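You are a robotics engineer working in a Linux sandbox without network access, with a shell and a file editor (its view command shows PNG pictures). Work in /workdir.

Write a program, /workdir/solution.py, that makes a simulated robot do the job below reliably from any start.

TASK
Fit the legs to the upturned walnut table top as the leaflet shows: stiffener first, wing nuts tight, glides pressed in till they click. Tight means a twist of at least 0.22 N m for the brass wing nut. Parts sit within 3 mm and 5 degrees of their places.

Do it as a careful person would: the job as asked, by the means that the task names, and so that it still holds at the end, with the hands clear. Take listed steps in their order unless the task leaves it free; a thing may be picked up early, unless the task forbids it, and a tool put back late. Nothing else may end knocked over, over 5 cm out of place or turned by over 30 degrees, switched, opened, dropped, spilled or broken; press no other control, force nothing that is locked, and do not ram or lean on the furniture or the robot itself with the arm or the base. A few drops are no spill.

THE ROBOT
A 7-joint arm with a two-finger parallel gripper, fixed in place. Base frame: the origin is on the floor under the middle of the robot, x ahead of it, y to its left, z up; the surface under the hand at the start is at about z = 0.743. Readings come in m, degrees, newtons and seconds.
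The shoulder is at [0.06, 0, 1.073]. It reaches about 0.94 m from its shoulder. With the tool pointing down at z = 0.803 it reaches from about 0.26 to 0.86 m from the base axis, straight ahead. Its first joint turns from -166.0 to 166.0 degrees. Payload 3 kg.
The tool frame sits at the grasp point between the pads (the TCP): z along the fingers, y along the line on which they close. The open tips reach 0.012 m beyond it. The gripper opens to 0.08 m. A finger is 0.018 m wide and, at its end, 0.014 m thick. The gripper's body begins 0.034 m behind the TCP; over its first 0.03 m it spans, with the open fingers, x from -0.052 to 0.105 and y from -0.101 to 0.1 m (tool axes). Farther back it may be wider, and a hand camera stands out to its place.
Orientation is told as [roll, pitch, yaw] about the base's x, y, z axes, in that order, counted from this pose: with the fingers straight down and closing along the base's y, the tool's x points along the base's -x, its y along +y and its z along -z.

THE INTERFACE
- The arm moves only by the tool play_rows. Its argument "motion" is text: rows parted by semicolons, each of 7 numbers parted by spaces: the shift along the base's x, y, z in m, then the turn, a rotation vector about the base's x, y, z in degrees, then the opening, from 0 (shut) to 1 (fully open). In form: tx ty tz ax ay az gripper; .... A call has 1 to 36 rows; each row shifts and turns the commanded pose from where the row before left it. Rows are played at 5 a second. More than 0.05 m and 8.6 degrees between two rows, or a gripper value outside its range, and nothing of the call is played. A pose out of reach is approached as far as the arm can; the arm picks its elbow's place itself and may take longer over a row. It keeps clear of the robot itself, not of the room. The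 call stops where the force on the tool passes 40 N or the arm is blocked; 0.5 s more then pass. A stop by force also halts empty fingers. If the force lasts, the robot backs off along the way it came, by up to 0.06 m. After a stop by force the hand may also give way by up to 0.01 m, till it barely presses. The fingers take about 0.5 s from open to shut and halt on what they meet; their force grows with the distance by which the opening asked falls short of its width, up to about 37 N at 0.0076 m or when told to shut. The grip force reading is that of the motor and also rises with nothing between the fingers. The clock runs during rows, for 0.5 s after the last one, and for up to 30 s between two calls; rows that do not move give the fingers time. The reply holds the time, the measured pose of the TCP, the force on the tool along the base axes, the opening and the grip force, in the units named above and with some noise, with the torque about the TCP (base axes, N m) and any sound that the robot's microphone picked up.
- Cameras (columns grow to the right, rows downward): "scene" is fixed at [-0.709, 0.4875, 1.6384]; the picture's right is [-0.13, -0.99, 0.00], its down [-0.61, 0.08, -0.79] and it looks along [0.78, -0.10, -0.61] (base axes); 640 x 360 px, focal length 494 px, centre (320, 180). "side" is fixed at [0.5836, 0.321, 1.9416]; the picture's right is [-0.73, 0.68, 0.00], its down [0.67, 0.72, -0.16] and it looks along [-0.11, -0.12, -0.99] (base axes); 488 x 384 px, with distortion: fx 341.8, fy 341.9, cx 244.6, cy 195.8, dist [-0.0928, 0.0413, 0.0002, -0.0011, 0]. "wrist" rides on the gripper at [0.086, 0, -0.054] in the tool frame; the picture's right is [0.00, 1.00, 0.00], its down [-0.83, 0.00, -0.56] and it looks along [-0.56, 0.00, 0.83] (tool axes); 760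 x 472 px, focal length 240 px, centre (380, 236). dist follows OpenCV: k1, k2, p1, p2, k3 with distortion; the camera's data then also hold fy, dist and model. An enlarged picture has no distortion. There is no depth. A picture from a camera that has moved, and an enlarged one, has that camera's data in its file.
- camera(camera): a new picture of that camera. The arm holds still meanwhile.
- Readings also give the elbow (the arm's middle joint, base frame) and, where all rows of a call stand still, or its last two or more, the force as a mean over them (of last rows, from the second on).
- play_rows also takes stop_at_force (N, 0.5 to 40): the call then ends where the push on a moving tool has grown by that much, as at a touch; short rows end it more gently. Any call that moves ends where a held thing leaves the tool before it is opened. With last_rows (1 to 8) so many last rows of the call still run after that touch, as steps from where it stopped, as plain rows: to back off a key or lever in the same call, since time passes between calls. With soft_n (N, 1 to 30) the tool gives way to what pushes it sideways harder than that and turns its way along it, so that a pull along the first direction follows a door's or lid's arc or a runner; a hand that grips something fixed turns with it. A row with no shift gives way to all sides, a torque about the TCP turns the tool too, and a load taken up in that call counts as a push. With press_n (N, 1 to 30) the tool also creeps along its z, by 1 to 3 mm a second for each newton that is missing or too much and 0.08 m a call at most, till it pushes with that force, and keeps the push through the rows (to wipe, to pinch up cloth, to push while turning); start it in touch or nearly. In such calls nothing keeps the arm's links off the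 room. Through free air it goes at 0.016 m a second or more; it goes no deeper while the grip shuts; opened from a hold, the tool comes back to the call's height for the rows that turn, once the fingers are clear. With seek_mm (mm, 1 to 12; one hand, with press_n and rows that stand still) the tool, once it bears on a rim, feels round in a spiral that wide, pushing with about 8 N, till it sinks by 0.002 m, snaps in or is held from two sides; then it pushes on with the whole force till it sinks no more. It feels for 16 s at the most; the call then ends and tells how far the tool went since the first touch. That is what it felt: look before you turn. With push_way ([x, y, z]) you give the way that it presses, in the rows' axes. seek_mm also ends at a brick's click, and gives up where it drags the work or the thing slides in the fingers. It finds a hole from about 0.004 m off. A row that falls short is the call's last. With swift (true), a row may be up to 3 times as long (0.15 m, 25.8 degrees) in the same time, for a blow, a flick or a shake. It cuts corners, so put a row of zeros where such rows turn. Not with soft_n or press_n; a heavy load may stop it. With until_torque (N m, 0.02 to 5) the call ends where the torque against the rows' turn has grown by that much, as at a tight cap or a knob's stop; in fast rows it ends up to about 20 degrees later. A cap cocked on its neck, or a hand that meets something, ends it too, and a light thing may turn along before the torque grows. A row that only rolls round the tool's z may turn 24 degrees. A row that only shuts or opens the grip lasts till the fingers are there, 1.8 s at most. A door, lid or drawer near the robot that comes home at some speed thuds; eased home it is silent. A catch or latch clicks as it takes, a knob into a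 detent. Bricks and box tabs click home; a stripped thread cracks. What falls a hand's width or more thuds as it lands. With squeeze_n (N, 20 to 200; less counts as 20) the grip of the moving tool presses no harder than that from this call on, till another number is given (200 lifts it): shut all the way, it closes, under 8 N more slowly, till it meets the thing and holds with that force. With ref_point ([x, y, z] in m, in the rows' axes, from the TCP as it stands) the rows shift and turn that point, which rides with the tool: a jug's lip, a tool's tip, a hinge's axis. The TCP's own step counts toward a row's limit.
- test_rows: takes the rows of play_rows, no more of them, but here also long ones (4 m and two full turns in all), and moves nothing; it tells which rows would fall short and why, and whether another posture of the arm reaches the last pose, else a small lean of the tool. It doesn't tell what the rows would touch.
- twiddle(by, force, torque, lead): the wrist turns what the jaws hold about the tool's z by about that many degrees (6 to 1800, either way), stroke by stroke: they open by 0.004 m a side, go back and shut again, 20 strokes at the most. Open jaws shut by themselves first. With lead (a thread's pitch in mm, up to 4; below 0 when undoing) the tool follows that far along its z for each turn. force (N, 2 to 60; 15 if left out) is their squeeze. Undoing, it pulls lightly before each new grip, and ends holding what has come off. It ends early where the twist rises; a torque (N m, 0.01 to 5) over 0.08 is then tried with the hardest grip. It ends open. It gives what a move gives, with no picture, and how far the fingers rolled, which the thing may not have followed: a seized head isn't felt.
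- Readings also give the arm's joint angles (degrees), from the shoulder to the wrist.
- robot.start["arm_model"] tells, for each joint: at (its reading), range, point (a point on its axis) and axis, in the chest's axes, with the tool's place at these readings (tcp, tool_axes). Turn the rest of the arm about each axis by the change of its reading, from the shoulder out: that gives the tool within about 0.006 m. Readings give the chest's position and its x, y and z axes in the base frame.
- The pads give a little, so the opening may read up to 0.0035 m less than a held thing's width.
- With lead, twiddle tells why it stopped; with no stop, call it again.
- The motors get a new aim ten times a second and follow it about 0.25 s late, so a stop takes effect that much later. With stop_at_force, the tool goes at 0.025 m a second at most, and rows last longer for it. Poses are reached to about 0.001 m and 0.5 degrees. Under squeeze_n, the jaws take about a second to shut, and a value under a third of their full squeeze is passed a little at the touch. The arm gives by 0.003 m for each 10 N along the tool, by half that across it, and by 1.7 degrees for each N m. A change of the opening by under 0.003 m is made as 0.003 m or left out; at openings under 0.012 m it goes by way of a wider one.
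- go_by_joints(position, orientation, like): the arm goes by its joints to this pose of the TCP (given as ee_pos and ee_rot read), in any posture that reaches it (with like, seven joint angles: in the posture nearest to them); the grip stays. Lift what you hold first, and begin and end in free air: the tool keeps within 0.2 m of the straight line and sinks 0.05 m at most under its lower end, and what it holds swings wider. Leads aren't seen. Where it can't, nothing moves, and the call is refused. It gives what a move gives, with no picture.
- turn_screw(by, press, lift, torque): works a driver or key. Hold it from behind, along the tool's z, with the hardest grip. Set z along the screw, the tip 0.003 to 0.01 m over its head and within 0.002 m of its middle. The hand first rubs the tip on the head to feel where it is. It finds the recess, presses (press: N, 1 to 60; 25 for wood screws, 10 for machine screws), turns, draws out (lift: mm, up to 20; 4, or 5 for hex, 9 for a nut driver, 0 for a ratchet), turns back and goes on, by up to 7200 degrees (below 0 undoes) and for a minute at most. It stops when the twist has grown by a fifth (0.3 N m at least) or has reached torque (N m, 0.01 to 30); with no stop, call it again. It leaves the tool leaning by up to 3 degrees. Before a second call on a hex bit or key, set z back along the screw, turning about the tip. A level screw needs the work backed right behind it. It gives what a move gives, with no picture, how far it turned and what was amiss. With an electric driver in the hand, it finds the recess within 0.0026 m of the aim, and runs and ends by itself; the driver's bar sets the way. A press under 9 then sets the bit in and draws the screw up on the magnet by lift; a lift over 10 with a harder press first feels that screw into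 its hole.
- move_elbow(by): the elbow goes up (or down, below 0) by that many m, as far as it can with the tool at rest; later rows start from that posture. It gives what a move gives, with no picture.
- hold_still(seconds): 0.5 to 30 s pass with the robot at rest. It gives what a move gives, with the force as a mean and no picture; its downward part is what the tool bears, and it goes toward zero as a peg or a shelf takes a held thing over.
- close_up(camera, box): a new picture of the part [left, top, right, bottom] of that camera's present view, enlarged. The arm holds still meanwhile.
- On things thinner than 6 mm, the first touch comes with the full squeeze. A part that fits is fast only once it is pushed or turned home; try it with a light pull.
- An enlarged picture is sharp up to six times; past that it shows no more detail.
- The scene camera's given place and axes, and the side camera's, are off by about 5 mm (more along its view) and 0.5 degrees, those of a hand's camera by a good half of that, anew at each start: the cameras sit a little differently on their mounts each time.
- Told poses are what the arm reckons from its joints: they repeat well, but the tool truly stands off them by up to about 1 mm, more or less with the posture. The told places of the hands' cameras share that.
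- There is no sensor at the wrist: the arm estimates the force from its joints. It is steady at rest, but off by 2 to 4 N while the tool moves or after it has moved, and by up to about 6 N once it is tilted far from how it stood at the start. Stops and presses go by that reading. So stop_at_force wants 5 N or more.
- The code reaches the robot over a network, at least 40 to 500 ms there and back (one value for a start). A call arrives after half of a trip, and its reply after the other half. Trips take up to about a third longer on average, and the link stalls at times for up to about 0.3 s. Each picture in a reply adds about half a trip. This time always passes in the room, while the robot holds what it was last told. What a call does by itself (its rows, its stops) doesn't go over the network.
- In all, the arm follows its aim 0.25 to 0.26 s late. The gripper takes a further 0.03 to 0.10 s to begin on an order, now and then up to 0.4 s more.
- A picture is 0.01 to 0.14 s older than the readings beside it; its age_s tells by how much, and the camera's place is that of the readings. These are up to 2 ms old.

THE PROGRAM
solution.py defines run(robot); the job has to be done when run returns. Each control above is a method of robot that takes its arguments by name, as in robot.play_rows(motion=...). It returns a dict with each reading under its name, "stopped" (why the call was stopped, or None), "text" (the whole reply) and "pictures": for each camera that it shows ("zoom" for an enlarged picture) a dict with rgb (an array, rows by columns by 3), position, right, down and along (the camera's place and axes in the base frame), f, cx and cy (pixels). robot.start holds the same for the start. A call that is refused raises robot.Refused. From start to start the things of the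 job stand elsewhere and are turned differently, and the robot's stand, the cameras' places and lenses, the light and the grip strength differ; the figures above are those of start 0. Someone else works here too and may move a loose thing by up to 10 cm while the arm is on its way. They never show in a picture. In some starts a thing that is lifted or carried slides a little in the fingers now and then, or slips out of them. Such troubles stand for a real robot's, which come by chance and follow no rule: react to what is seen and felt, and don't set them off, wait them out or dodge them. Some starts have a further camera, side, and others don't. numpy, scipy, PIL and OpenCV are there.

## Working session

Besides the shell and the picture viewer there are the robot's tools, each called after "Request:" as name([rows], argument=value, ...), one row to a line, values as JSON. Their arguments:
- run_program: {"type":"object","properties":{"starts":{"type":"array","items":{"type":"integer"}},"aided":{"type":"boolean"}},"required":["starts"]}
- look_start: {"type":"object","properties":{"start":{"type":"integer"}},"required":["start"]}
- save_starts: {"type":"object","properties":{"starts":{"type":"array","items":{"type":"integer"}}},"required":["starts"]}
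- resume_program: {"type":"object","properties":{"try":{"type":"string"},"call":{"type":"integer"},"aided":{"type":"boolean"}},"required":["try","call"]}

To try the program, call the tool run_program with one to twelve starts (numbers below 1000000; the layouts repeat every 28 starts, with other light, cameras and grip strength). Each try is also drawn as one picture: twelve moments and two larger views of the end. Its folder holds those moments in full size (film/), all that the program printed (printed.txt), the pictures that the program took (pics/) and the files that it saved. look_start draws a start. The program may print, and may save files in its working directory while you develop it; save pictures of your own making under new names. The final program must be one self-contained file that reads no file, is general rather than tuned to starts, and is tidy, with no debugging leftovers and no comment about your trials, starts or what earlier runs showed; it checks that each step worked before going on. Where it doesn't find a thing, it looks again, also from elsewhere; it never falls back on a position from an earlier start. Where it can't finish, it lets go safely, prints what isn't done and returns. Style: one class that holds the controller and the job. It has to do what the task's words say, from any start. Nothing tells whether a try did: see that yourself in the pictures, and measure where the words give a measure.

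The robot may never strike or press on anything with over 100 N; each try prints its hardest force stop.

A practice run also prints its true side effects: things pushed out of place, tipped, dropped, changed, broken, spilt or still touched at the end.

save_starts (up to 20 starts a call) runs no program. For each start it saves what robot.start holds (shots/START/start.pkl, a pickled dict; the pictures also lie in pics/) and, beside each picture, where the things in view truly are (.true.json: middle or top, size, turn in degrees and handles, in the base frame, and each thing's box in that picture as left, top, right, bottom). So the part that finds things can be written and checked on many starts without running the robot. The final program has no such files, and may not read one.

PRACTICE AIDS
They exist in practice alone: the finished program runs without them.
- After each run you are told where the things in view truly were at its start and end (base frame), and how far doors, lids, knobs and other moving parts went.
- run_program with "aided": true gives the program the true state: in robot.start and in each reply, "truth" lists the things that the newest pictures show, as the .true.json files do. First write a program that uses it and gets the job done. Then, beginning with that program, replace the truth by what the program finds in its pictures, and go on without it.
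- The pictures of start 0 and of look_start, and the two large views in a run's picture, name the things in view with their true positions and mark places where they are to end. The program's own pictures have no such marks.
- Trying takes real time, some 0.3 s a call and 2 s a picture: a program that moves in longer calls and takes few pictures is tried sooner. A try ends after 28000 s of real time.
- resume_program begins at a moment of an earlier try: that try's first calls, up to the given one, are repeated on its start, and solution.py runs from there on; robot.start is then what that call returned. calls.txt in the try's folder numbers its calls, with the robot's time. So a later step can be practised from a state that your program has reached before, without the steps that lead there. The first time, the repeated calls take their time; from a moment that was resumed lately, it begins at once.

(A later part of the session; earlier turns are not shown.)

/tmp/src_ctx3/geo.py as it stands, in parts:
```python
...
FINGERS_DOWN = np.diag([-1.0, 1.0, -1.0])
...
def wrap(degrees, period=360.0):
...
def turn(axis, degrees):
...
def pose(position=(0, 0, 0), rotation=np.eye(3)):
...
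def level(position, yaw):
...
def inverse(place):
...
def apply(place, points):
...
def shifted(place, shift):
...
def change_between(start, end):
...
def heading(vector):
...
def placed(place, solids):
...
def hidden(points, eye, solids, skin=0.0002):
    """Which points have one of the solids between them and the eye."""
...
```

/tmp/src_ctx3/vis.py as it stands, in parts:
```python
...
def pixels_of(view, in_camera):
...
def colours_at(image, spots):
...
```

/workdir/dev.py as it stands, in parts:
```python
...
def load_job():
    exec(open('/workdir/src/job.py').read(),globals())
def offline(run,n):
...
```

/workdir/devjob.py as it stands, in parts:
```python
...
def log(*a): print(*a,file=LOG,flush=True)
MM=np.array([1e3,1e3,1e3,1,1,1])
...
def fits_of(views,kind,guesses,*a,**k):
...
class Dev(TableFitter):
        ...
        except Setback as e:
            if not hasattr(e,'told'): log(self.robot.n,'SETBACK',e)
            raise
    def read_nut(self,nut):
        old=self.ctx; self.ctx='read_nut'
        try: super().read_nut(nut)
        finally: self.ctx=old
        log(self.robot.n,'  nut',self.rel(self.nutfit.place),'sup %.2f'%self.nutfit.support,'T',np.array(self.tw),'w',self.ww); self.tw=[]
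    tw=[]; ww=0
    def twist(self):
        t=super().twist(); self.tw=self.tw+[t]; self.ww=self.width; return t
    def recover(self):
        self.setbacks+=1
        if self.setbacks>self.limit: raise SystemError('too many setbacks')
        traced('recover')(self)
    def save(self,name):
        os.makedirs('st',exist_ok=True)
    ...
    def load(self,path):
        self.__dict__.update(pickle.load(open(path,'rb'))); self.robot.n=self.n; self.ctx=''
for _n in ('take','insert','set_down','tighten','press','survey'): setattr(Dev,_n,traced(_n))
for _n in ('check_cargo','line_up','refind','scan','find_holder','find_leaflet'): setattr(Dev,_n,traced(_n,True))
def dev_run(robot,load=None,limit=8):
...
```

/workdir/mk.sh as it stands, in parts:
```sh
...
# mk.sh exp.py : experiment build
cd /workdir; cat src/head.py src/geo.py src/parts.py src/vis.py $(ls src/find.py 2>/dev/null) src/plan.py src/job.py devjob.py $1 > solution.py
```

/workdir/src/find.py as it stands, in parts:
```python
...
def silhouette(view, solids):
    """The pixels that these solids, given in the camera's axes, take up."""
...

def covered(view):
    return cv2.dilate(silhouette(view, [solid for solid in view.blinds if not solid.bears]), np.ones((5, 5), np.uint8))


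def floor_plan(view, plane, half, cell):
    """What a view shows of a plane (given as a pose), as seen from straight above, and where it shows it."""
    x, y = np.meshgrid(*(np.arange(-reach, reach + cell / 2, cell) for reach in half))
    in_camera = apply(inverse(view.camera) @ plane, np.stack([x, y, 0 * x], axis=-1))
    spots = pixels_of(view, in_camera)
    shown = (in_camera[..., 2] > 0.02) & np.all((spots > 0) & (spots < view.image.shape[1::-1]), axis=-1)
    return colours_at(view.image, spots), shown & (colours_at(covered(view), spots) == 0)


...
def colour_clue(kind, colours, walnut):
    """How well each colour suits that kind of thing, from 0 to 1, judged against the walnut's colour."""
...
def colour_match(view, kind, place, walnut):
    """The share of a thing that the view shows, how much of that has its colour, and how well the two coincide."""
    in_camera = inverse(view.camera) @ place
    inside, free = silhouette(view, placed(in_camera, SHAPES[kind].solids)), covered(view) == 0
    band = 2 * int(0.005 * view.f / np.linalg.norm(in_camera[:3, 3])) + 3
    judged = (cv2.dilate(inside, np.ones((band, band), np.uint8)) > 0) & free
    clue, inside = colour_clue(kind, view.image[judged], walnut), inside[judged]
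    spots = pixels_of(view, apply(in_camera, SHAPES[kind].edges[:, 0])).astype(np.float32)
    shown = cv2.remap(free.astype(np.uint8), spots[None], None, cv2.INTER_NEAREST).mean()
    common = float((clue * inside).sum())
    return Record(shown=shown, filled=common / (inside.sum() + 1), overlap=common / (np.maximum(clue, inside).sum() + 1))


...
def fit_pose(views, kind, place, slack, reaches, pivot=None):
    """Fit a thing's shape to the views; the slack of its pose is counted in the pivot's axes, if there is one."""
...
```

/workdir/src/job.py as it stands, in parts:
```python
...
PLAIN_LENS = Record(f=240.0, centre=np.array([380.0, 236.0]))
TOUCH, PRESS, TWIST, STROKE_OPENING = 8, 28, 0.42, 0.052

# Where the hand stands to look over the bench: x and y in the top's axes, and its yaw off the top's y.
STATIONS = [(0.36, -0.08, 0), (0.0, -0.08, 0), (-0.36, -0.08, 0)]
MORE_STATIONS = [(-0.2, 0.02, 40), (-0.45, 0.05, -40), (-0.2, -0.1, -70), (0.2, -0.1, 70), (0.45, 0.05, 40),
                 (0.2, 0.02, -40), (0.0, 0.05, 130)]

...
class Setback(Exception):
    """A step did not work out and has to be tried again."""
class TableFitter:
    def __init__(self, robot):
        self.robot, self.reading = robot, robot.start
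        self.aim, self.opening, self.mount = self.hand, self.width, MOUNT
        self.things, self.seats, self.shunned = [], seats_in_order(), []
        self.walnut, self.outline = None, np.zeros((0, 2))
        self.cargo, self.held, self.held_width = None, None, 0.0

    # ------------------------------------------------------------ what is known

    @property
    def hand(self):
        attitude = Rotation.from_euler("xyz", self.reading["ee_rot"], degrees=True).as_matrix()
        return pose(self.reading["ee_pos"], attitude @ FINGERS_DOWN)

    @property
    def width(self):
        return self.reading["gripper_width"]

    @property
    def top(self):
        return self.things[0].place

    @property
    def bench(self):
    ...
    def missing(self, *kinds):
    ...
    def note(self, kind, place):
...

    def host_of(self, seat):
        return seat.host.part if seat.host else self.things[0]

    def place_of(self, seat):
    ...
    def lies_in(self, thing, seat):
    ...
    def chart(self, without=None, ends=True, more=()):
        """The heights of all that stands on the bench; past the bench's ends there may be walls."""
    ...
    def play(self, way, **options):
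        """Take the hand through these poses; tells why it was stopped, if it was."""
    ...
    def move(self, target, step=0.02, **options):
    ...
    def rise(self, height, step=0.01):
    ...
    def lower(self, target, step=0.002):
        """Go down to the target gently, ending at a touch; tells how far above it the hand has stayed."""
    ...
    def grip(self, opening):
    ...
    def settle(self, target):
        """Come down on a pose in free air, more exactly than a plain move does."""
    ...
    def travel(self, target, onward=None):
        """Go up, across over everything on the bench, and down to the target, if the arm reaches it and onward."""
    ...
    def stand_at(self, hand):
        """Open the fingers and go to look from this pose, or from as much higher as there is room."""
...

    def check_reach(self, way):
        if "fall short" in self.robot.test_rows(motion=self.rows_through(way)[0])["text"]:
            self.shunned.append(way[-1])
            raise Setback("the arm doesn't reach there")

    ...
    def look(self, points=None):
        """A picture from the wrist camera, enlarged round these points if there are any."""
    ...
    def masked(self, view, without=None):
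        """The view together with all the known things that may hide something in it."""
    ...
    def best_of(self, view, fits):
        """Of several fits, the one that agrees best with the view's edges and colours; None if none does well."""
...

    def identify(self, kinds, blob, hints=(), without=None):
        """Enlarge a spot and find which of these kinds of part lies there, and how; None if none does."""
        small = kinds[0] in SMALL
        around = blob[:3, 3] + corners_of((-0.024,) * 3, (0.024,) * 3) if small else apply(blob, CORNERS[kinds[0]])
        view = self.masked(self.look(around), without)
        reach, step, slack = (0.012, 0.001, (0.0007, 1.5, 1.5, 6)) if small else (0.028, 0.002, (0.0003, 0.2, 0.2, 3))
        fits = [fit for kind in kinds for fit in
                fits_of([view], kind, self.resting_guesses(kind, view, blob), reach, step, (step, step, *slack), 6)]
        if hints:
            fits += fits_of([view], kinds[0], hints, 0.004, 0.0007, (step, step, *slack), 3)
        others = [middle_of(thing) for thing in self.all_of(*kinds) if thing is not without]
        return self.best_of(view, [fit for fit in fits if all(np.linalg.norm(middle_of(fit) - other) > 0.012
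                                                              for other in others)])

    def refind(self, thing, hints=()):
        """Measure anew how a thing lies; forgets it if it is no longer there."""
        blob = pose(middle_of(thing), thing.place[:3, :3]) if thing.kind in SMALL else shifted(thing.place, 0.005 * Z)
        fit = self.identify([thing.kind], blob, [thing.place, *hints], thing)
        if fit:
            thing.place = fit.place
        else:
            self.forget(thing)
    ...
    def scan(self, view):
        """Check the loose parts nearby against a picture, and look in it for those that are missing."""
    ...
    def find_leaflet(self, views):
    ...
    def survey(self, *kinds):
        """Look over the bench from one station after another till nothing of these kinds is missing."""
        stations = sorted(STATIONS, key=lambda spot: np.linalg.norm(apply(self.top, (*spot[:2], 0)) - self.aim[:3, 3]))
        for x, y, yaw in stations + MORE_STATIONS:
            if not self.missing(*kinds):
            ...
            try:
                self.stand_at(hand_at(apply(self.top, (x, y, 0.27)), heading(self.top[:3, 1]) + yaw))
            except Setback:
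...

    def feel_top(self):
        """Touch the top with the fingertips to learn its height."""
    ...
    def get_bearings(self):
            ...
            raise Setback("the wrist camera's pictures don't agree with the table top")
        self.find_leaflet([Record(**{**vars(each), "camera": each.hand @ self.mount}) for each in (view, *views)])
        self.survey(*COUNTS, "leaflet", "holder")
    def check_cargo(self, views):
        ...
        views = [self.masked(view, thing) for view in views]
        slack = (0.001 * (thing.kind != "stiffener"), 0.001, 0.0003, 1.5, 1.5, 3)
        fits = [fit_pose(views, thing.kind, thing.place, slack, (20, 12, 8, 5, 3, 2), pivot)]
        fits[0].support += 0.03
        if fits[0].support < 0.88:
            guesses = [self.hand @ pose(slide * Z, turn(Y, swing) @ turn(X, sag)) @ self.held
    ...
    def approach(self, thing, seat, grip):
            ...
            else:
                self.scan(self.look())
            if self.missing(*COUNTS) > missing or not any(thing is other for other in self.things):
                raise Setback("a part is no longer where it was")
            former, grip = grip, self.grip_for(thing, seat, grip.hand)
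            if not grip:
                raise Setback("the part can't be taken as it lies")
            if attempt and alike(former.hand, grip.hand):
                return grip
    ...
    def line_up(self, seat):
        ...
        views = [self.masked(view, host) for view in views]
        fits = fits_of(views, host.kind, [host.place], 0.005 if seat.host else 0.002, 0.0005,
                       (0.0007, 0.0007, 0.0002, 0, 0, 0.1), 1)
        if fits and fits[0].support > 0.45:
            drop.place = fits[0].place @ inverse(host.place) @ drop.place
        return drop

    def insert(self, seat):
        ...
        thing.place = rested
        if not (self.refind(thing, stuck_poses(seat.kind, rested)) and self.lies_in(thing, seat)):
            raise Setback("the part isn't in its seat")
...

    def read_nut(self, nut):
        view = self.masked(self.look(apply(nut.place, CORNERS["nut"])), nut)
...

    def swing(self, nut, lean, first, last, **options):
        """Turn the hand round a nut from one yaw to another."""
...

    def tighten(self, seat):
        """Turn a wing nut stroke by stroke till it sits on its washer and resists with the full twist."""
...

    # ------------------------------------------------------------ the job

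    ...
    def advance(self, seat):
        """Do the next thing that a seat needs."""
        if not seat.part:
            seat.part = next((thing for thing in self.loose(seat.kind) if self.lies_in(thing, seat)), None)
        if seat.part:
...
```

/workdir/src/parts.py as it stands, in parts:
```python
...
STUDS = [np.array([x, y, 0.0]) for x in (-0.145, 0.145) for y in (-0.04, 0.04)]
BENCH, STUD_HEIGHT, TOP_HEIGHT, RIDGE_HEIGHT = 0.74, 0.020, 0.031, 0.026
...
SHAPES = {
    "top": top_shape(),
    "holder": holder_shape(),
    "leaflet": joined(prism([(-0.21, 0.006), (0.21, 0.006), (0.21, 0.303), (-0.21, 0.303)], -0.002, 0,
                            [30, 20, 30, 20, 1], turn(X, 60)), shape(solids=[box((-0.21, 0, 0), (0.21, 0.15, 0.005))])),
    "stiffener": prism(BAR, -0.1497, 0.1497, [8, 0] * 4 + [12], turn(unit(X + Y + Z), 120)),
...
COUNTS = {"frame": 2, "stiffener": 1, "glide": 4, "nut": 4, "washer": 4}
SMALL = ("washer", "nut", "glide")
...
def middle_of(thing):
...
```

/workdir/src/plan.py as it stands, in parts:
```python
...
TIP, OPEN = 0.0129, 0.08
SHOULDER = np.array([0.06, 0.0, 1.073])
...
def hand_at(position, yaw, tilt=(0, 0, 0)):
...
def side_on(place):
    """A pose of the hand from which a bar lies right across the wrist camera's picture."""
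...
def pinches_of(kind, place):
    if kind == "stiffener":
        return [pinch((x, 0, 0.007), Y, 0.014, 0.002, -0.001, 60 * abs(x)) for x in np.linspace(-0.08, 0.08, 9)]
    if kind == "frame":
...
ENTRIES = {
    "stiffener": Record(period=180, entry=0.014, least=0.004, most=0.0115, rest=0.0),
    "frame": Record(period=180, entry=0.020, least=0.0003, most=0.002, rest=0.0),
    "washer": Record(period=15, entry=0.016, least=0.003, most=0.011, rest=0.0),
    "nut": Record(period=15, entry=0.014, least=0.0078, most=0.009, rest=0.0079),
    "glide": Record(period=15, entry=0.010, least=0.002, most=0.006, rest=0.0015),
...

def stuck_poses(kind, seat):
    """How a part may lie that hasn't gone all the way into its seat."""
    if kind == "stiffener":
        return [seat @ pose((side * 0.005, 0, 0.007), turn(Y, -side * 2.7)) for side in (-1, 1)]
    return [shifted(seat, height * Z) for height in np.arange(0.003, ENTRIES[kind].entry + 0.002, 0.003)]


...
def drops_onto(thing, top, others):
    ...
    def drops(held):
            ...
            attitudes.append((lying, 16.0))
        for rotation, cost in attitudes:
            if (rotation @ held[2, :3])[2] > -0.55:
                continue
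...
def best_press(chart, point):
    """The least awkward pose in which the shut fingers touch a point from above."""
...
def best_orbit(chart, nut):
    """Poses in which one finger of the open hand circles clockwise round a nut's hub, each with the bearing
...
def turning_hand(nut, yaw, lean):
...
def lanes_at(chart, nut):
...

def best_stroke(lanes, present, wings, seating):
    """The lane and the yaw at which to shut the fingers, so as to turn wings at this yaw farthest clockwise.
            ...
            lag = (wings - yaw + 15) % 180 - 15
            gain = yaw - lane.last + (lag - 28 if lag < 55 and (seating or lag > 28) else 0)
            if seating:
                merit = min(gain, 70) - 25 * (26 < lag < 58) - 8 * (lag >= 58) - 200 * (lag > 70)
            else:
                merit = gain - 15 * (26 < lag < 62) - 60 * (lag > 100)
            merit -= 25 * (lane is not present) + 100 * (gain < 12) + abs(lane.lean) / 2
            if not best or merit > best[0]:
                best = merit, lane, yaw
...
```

```bash
cd /workdir && cp -r src /tmp/src_bak_ctx5 && python3 - <<'EOF'
import re
def sub(path, old, new, count=1):
    s=open(path).read()
    assert s.count(old)>=1, (path, old[:60])
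    assert count!=1 or s.count(old)==1, ('multi',path, old[:60])
    open(path,'w').write(s.replace(old,new))
J='src/job.py'; P='src/plan.py'; F='src/find.py'
# --- colour match
sub(F,'''def covered(view):
    return cv2.dilate(silhouette(view, [solid for solid in view.blinds if not solid.bears]), np.ones((5, 5), np.uint8))
''','''def uncovered(view, solids):
    """The pixels that these solids leave free; those on which parts may lie don't count."""
    return cv2.dilate(silhouette(view, [solid for solid in solids if not solid.bears]), np.ones((5, 5), np.uint8)) ^ 1
''')
sub(F,'shown & (colours_at(covered(view), spots) == 0)','shown & (colours_at(uncovered(view, view.blinds), spots) == 1)')
sub(F,'''    inside, free = silhouette(view, placed(in_camera, SHAPES[kind].solids)), covered(view) == 0
    band = 2 * int(0.005 * view.f / np.linalg.norm(in_camera[:3, 3])) + 3
    judged = (cv2.dilate(inside, np.ones((band, band), np.uint8)) > 0) & free
    clue, inside = colour_clue(kind, view.image[judged], walnut), inside[judged]
    spots = pixels_of(view, apply(in_camera, SHAPES[kind].edges[:, 0])).astype(np.float32)
    shown = cv2.remap(free.astype(np.uint8), spots[None], None, cv2.INTER_NEAREST).mean()
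    common = float((clue * inside).sum())
    return Record(shown=shown, filled=common / (inside.sum() + 1), overlap=common / (np.maximum(clue, inside).sum() + 1))
''','''    points, inside = apply(in_camera, SHAPES[kind].edges[:, 0]), silhouette(view, placed(in_camera, SHAPES[kind].solids))
    free = uncovered(view, [solid for solid in view.blinds if hidden(points, np.zeros(3), [solid], 0.001).any()])
    band = 2 * int(0.005 * view.f / np.linalg.norm(in_camera[:3, 3])) + 3
    around = cv2.dilate(inside, np.ones((band, band), np.uint8)) & uncovered(view, view.blinds)
    judged = (inside & free | around) == 1
    clue, inside = colour_clue(kind, view.image[judged], walnut), inside[judged]
    shown = cv2.remap(free, pixels_of(view, points).astype(np.float32)[None], None, cv2.INTER_NEAREST).mean()
    return Record(shown=shown, overlap=float((clue * inside).sum() / (np.maximum(clue, inside).sum() + 1)))
''')
sub(F,'''"""The share of a thing that the view shows, how much of that has its colour, and how well the two coincide."""''','''"""The share of a thing that the view shows, and how well that coincides with a patch of its colour."""''')
# --- plan
sub(P,'0.014, 0.002, -0.001, 60 * abs(x))','0.014, 0.0008, -0.001, 60 * abs(x))')
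sub(P,'least=0.004, most=0.0115','least=0.004, most=0.012')
sub(P,'''def stuck_poses(kind, seat):
    """How a part may lie that hasn't gone all the way into its seat."""
    if kind == "stiffener":
        return [seat @ pose((side * 0.005, 0, 0.007), turn(Y, -side * 2.7)) for side in (-1, 1)]
    return [shifted(seat, height * Z) for height in np.arange(0.003, ENTRIES[kind].entry + 0.002, 0.003)]
''','''def poses_in(kind, seat):
    """How a part may lie that has gone into its seat, all the way or not."""
    if kind == "stiffener":
        return [seat, *(seat @ pose((side * 0.005, 0, 0.007), turn(Y, -side * 2.7)) for side in (-1, 1))]
    return [seat @ level((0, 0, height), yaw) for height in np.arange(0, ENTRIES[kind].entry + 0.002, 0.002)
            for yaw in range(0, 180, 10 if kind == "nut" else 180)]
''')
sub(P,'''        for rotation, cost in attitudes:
            if (rotation''','''        for rotation, cost in [*attitudes, (FINGERS_DOWN @ held[:3, :3], 40.0)]:
            if (rotation''')
sub(P,'''def best_stroke(lanes, present, wings, seating):''','''def best_stroke(lanes, wings):''')
sub(P,'''            gain = yaw - lane.last + (lag - 28 if lag < 55 and (seating or lag > 28) else 0)
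            if seating:
                merit = min(gain, 70) - 25 * (26 < lag < 58) - 8 * (lag >= 58) - 200 * (lag > 70)
            else:
                merit = gain - 15 * (26 < lag < 62) - 60 * (lag > 100)
            merit -= 25 * (lane is not present) + 100 * (gain < 12) + abs(lane.lean) / 2
''','''            gain = yaw - lane.last + (lag - 28) * (lag < 55)
            merit = (min(gain, 70) - 25 * (26 < lag < 58) - 8 * (lag >= 58) - 200 * (lag > 70)
                     - 100 * (gain < 12) - abs(lane.lean) / 2)
''')
# --- job
sub(J,'TOUCH, PRESS, TWIST, STROKE_OPENING = 8, 28, 0.42, 0.052','TOUCH, NUDGE, PRESS, TWIST, STROKE_OPENING = 8, 12, 28, 0.42, 0.052')
sub(J,'''# Where the hand stands to look over the bench: x and y in the top's axes, and its yaw off the top's y.
STATIONS = [(0.36, -0.08, 0), (0.0, -0.08, 0), (-0.36, -0.08, 0)]
MORE_STATIONS = [(-0.2, 0.02, 40), (-0.45, 0.05, -40), (-0.2, -0.1, -70), (0.2, -0.1, 70), (0.45, 0.05, 40),
                 (0.2, 0.02, -40), (0.0, 0.05, 130)]''','''# Where the hand stands to look over the bench: x and y in the bench's axes, and its yaw off their y.
STATIONS = [(0.0, -0.16, 0), (0.36, -0.16, 0), (-0.36, -0.16, 0)]
MORE_STATIONS = [(-0.2, -0.06, 40), (-0.45, -0.03, -40), (-0.2, -0.18, -70), (0.2, -0.18, 70), (0.45, -0.03, 40),
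                 (0.2, -0.06, -40), (0.0, -0.03, 130)]''')
sub(J,'self.walnut, self.outline = None, np.zeros((0, 2))','self.walnut, self.plane, self.outline = None, None, np.zeros((0, 2))')
sub(J,'''    @property
    def plane(self):
        """The plane in which parts are sought, a little over the bench."""
        return self.top @ pose((0, 0.08, 0.01 - TOP_HEIGHT))

''','')
sub(J,'''    def host_of(self, seat):''','''    def shift_top(self, place):
        """Take note that the top has moved to this place, with all that lies on it."""
        former = inverse(self.top)
        for thing in self.things:
            if thing is not self.cargo and np.all(np.abs(apply(former, middle_of(thing))[:2]) < (0.2, 0.145)):
                thing.place = place @ former @ thing.place

    def host_of(self, seat):''')
sub(J,'''    def check_reach(self, way):''','''    def station(self, x, y, yaw):
        return hand_at(apply(self.plane, (x, y, 0.29)), heading(self.plane[:3, 1]) + yaw)

    def unwind(self):
        """Bring the elbow back over the arm if it has drifted sideways."""
        if abs(self.reading["joint angles"][2]) > 28:
            self.stand_at(self.station(*STATIONS[0]))
            like = np.array(self.reading["joint angles"]) * (0, 0, 0, 1, 0, 1, 1)
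            like[0] = heading(self.hand[:3, 3] - SHOULDER)
            self.reading = self.robot.go_by_joints(position=self.reading["ee_pos"], orientation=self.reading["ee_rot"],
                                                   like=like.tolist())
            self.aim = self.hand

    def check_reach(self, way):''')
sub(J,'''    def identify(self, kinds, blob, hints=(), without=None):
        """Enlarge a spot and find which of these kinds of part lies there, and how; None if none does."""''','''    def identify(self, kinds, blob, hints=(), without=None):
        """Enlarge a spot and find which of these kinds of part lies there, and how; None if none does."""''')
sub(J,'''    def refind(self, thing, hints=()):
        """Measure anew how a thing lies; forgets it if it is no longer there."""
        blob = pose(middle_of(thing), thing.place[:3, :3]) if thing.kind in SMALL else shifted(thing.place, 0.005 * Z)
        fit = self.identify([thing.kind], blob, [thing.place, *hints], thing)
''','''    def refind(self, thing, seat=None):
        """Measure anew how a thing lies, maybe in a seat at this pose; forgets it if it is no longer there."""
        blob = pose(middle_of(thing), thing.place[:3, :3]) if thing.kind in SMALL else shifted(thing.place, 0.005 * Z)
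        fit = self.identify([thing.kind], blob, [thing.place, *(() if seat is None else poses_in(thing.kind, seat))], thing)
''')
sub(J,'''        stations = sorted(STATIONS, key=lambda spot: np.linalg.norm(apply(self.top, (*spot[:2], 0)) - self.aim[:3, 3]))
''','''        stations = sorted(STATIONS, key=lambda spot: np.linalg.norm((self.station(*spot) - self.aim)[:3, 3]))
''')
sub(J,'self.stand_at(hand_at(apply(self.top, (x, y, 0.27)), heading(self.top[:3, 1]) + yaw))','self.stand_at(self.station(x, y, yaw))')
sub(J,'''    def feel_top(self):''','''    def check_top(self):
        """Look whether the top is still where it was."""
        self.stand_at(self.station(*STATIONS[0]))
        view = self.masked(self.look(), self.things[0])
        near = fit_pose([view], "top", self.top, (0.001, 0.001, 0, 0, 0, 0.3), (3, 2, 2))
        far = fits_of([view], "top", [self.top @ level((0, 0, 0), yaw) for yaw in range(-30, 31, 2)], 0.1, 0.004,
                      (0.004, 0.004, 0, 0, 0, 2), 2)
        near.support += 0.05
        fit = self.best_of(view, [near, *far])
        if fit and np.abs(apply(fit.place, STUDS) - apply(self.top, STUDS)).max() > 0.002:
            self.shift_top(fit.place)

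    def inspect(self, seat):
        """Look whether a part that is missing lies in this seat."""
        place = self.place_of(seat)
        self.stand_at(best_press(self.chart(), place[:3, 3] + 0.08 * Z) if seat.kind in SMALL else side_on(place))
        self.note(seat.kind, place)
        self.refind(self.things[-1], place)

    def feel_top(self):''')
sub(J,'''        self.find_leaflet([Record(''','''        self.plane = self.top @ pose((0, 0.08, 0.01 - TOP_HEIGHT))
        self.find_leaflet([Record(''')
sub(J,'''        slack = (0.001 * (thing.kind != "stiffener"), 0.001, 0.0003, 1.5, 1.5, 3)
        fits = [fit_pose(views, thing.kind, thing.place, slack, (20, 12, 8, 5, 3, 2), pivot)]
        fits[0].support += 0.03
''','''        bar = thing.kind == "stiffener"
        slack = (0.001 * (not bar), 0.001, 0.0003, 1.5, 1.5, 3)
        fits = [fit_pose(views, thing.kind, thing.place, (0, 0, 0.0003, 0, 1.5, 0) if bar else slack,
                         (20, 12, 8, 5, 3, 2), pivot)]
        fits[0].support += 0.1 if bar else 0.03
''')
sub(J,'''        fits = fits_of(views, host.kind, [host.place], 0.005 if seat.host else 0.002, 0.0005,
                       (0.0007, 0.0007, 0.0002, 0, 0, 0.1), 1)
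        if fits and fits[0].support > 0.45:
            drop.place = fits[0].place @ inverse(host.place) @ drop.place
        return drop
''','''        fits = fits_of(views, host.kind, [host.place], 0.006, 0.0005, (0.0007, 0.0007, 0.0002, 0, 0, 0.1), 1)
        if fits and fits[0].support > 0.45:
            drop.place = fits[0].place @ inverse(host.place) @ drop.place
            shift = (fits[0].place - host.place)[:3, 3] * (1, 1, 0)
            if seat.host:
                host.place = shifted(host.place, shift)
            elif np.linalg.norm(shift) > 0.0012:
                self.shift_top(shifted(self.top, shift))
        return drop
''')
sub(J,'self.refind(thing, stuck_poses(seat.kind, rested))','self.refind(thing, drop.place)')
s=open(J).read()
a=s.index('    def read_nut(self, nut):'); b=s.index('    def swing(self')
s=s[:a]+'''    def check_seated(self, seat):
        """Back off, look at the part in this seat and tell how far it still stands above its place."""
        thing, home = seat.part, self.place_of(seat)
        self.rise(0.025)
        self.opening = OPEN
        self.rise(0.03)
        if not (self.refind(thing, pose((*thing.place[:2, 3], home[2, 3]))) and self.lies_in(thing, seat)):
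            seat.part = None
            raise Setback(f"the {seat.kind} is no longer in its seat")
        return thing.place[2, 3] - home[2, 3]

    def spin(self, nut, orbit):
        """Run a wing nut down its stud by pushing its wings round with one finger; tells whether it resisted."""
        first = np.argmin([abs(wrap(point.bearing - heading(nut.place[:3, 1]), 180)) for point in orbit])
        hands = [point.hand for point in orbit[first:] + orbit[:first]]
        self.opening = OPEN
        self.travel(shifted(hands[0], 0.025 * Z), hands[0])
        self.lower(hands[0], 0.004)
        return bool(self.play((hands[1:] + hands[:1]) * 7, stop_at_force=NUDGE))

'''+s[b:]
a=s.index('    def tighten(self, seat):'); b=s.index('    # ------------------------------------------------------------ the job')
s=s[:a]+'''    def stroke(self, nut):
        """Grip a wing nut and turn it till it resists fully or the hand has no more room; tells the twist reached."""
        lanes = lanes_at(self.chart(nut), nut.place[:3, 3])
        if not lanes:
            raise Setback("the hand has no room to turn the wing nut")
        lane, start = best_stroke(lanes, heading(nut.place[:3, 0]))
        hand = turning_hand(nut.place[:3, 3], start, lane.lean)
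        self.opening = STROKE_OPENING
        self.travel(shifted(hand, 0.025 * Z), hand)
        self.settle(hand)
        self.grip(0.0)
        twists = [self.twist()]
        if twists[0] < TWIST:
            self.swing(nut, lane.lean, start, lane.last, until_torque=0.3)
            twists = [self.twist()]
        yaw = start + wrap(heading(-self.aim[:3, 0]) - start + 170) - 170
        while twists[-1] > 0.2 and np.mean(twists[-2:]) < TWIST and yaw > lane.last + 2:
            self.swing(nut, lane.lean, yaw, yaw - 3)
            twists, yaw = twists + [self.twist()], yaw - 3
        self.grip(STROKE_OPENING)
        return np.mean(twists[-2:])

    def tighten(self, seat):
        """Turn a wing nut till it sits on its washer and resists with the full twist."""
        nut, resisted = seat.part, False
        gap = nut.place[2, 3] - self.place_of(seat)[2, 3]
        for _ in range(20):
            orbit = gap > 0.0012 and not resisted and best_orbit(self.chart(nut), nut.place[:3, 3] - gap * Z)
            resisted, twist = (self.spin(nut, orbit), 0.0) if orbit else (False, self.stroke(nut))
            gap = self.check_seated(seat)
            if twist >= TWIST and gap < 0.002:
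                return
        raise Setback("the wing nut doesn't get tight")

    def press(self, seat):
        """Press a glide home with the shut fingers."""
        hand = best_press(self.chart(seat.part), apply(seat.part.place, (0, 0, 0.021)))
        self.opening = 0.0
        self.travel(shifted(hand, 0.012 * Z), shifted(hand, -0.003 * Z))
        self.move(shifted(hand, 0.002 * Z), 0.004)
        self.move(shifted(hand, -0.022 * Z), 0.001, stop_at_force=PRESS)
        clicked = "snap" in str(self.reading.get("heard"))
        if self.check_seated(seat) > 0.0007 and not clicked:
            raise Setback("the glide hasn't clicked home")

'''+s[b:]
open(J,'w').write(s)
sub(J,'''        """Do the next thing that a seat needs."""
''','''        """Do the next thing that a seat needs."""
        self.unwind()
''')
sub(J,'''        self.scan(self.look())
        self.survey(*COUNTS)
''','''        self.scan(self.look())
        self.check_top()
        seat = next(seat for seat in self.seats if not seat.done)
        if self.missing(seat.kind) and not seat.part:
            self.inspect(seat)
        self.survey(*COUNTS)
''')
# --- dev
D='devjob.py'; s=open(D).read()
a=s.index('    def read_nut(self,nut):'); b=s.index('    tw=[]; ww=0')
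s=s[:a]+'''    def stroke(self,nut):
        self.tw=[]; r=super().stroke(nut); log(self.robot.n,'  stroke T',np.array(self.tw),'w',self.ww); return r
    def shift_top(self,place):
        log(self.robot.n,'TOP shifted',change_between(self.top,place)*MM); super().shift_top(place)
    def unwind(self):
        j=self.reading['joint angles']; super().unwind()
        if j is not self.reading['joint angles']: log(self.robot.n,'unwind',np.array(j),np.array(self.reading['joint angles']))
'''+s[b:]
s=s.replace("'find_holder','find_leaflet')","'find_holder','find_leaflet','check_top','inspect')")
s=s.replace("self.__dict__.update(pickle.load(open(path,'rb'))); self.robot.n=self.n; self.ctx=''","self.__dict__.update(pickle.load(open(path,'rb'))); self.robot.n=self.n; self.ctx=''\n        if self.plane is None: self.plane=self.top @ pose((0, 0.08, 0.01 - TOP_HEIGHT))")
open(D,'w').write(s)
EOF
cat > /tmp/res.py <<'EOF'
def run(robot):
    dev_run(robot,load='/workdir/runs/026_start3/st/c0295.pkl',limit=4)
EOF
./mk.sh /tmp/res.py && python3 -c "import solution" && grep -n "covered(" src/*.py devjob.py dev.py | head; head -c 600 runs/026_start3/calls.txt
```

```text
src/find.py:19:def uncovered(view, solids):
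src/find.py:30:    return colours_at(view.image, spots), shown & (colours_at(uncovered(view, view.blinds), spots) == 1)
src/find.py:108:    free = uncovered(view, [solid for solid in view.blinds if hidden(points, np.zeros(3), [solid], 0.001).any()])
src/find.py:110:    around = cv2.dilate(inside, np.ones((band, band), np.uint8)) & uncovered(view, view.blinds)
1 2.4 s play_rows
2 5.2 s play_rows
3 6.1 s play_rows
4 6.2 s camera
5 7.5 s test_rows
6 11.8 s play_rows
7 15.5 s play_rows
8 15.6 s test_rows
9 19.6 s play_rows
10 19.8 s close_up
11 20.0 s test_rows
12 24.4 s play_rows
13 24.5 s close_up
14 24.7 s camera
15 24.9 s test_rows
16 29.3 s play_rows
17 29.4 s close_up
18 29.6 s test_rows
19 33.7 s play_rows
20 33.8 s close_up
21 34.0 s test_rows
22 38.4 s play_rows
23 38.5 s close_up
24 38.7 s camera
25 39.0 s test_rows
26 43.5 s play_rows
27 43.5 s close_up
28 45.8 s test_rows
29 50.6 s play_rows
30 50.7 s camera
31 51.6 s close_up
32 52.4 s clo
```

Request:
resume_program(try="026_start3", call=295)

```text
start 3: the program ran to its end; ended at 1761 s after 670 calls; force stops 0; side effects: none; picture: runs/031_start3/film.png
truly, at the start (base frame, m): steel stiffener middle [0.636, 0.063, 0.747], turned 47.0 degrees; steel leg frame middle [0.204, 0.487, 0.8], turned -46.0 degrees; steel leg frame middle [0.592, 0.127, 0.8], turned -43.0 degrees; wide washer middle [0.088, 0.477, 0.767], turned -45.0 degrees; wide washer middle [0.131, 0.52, 0.767], turned -45.0 degrees; wide washer middle [0.173, 0.562, 0.767], turned -45.0 degrees; wide washer middle [0.216, 0.604, 0.767], turned -45.0 degrees; brass wing nut middle [0.733, 0.081, 0.75], turned -71.0 degrees; white glide middle [0.386, 0.643, 0.75], turned -109.0 degrees; brass wing nut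 middle [0.579, -0.072, 0.75], turned 100.0 degrees; white glide middle [0.179, 0.262, 0.75], turned -158.0 degrees; brass wing nut middle [0.779, 0.022, 0.75], turned 157.0 degrees; white glide middle [0.101, 0.695, 0.75], turned 118.0 degrees; brass wing nut middle [0.806, 0.273, 0.75], turned -134.0 degrees; white glide middle [0.359, 0.728, 0.75], turned 171.0 degrees; fittings holder middle [0.132, 0.561, 0.753], turned -45.0 degrees
truly, at the end (base frame, m): steel stiffener middle [0.403, 0.303, 0.764], turned 135.0 degrees; steel leg frame middle [0.299, 0.405, 0.831], turned -45.0 degrees; steel leg frame middle [0.505, 0.199, 0.831], turned -45.0 degrees; wide washer middle [0.477, 0.171, 0.776], turned -30.0 degrees; wide washer middle [0.272, 0.377, 0.776], turned -15.0 degrees; wide washer middle [0.329, 0.433, 0.776], turned -15.0 degrees; wide washer middle [0.533, 0.228, 0.776], turned -46.0 degrees; brass wing nut middle [0.477, 0.172, 0.787], turned -127.0 degrees; white glide middle [0.21, 0.316, 0.892], turned -154.0 degrees; brass wing nut middle [0.272, 0.377, 0.787], turned 46.0 degrees; white glide middle [0.388, 0.494, 0.892], turned -173.0 degrees; brass wing nut middle [0.533, 0.228, 0.787], turned 13.0 degrees; white glide middle [0.416, 0.109, 0.892], turned 103.0 degrees; brass wing nut middle [0.328, 0.434, 0.787], turned -158.0 degrees; white glide middle [0.593, 0.288, 0.892], turned 158.0 degrees; walnut table top middle [0.403, 0.303, 0.766], turned -45.0 degrees
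Setback: the part doesn't go into its seat
The legs are fitted.
calls 965 setbacks 1 1073s
```

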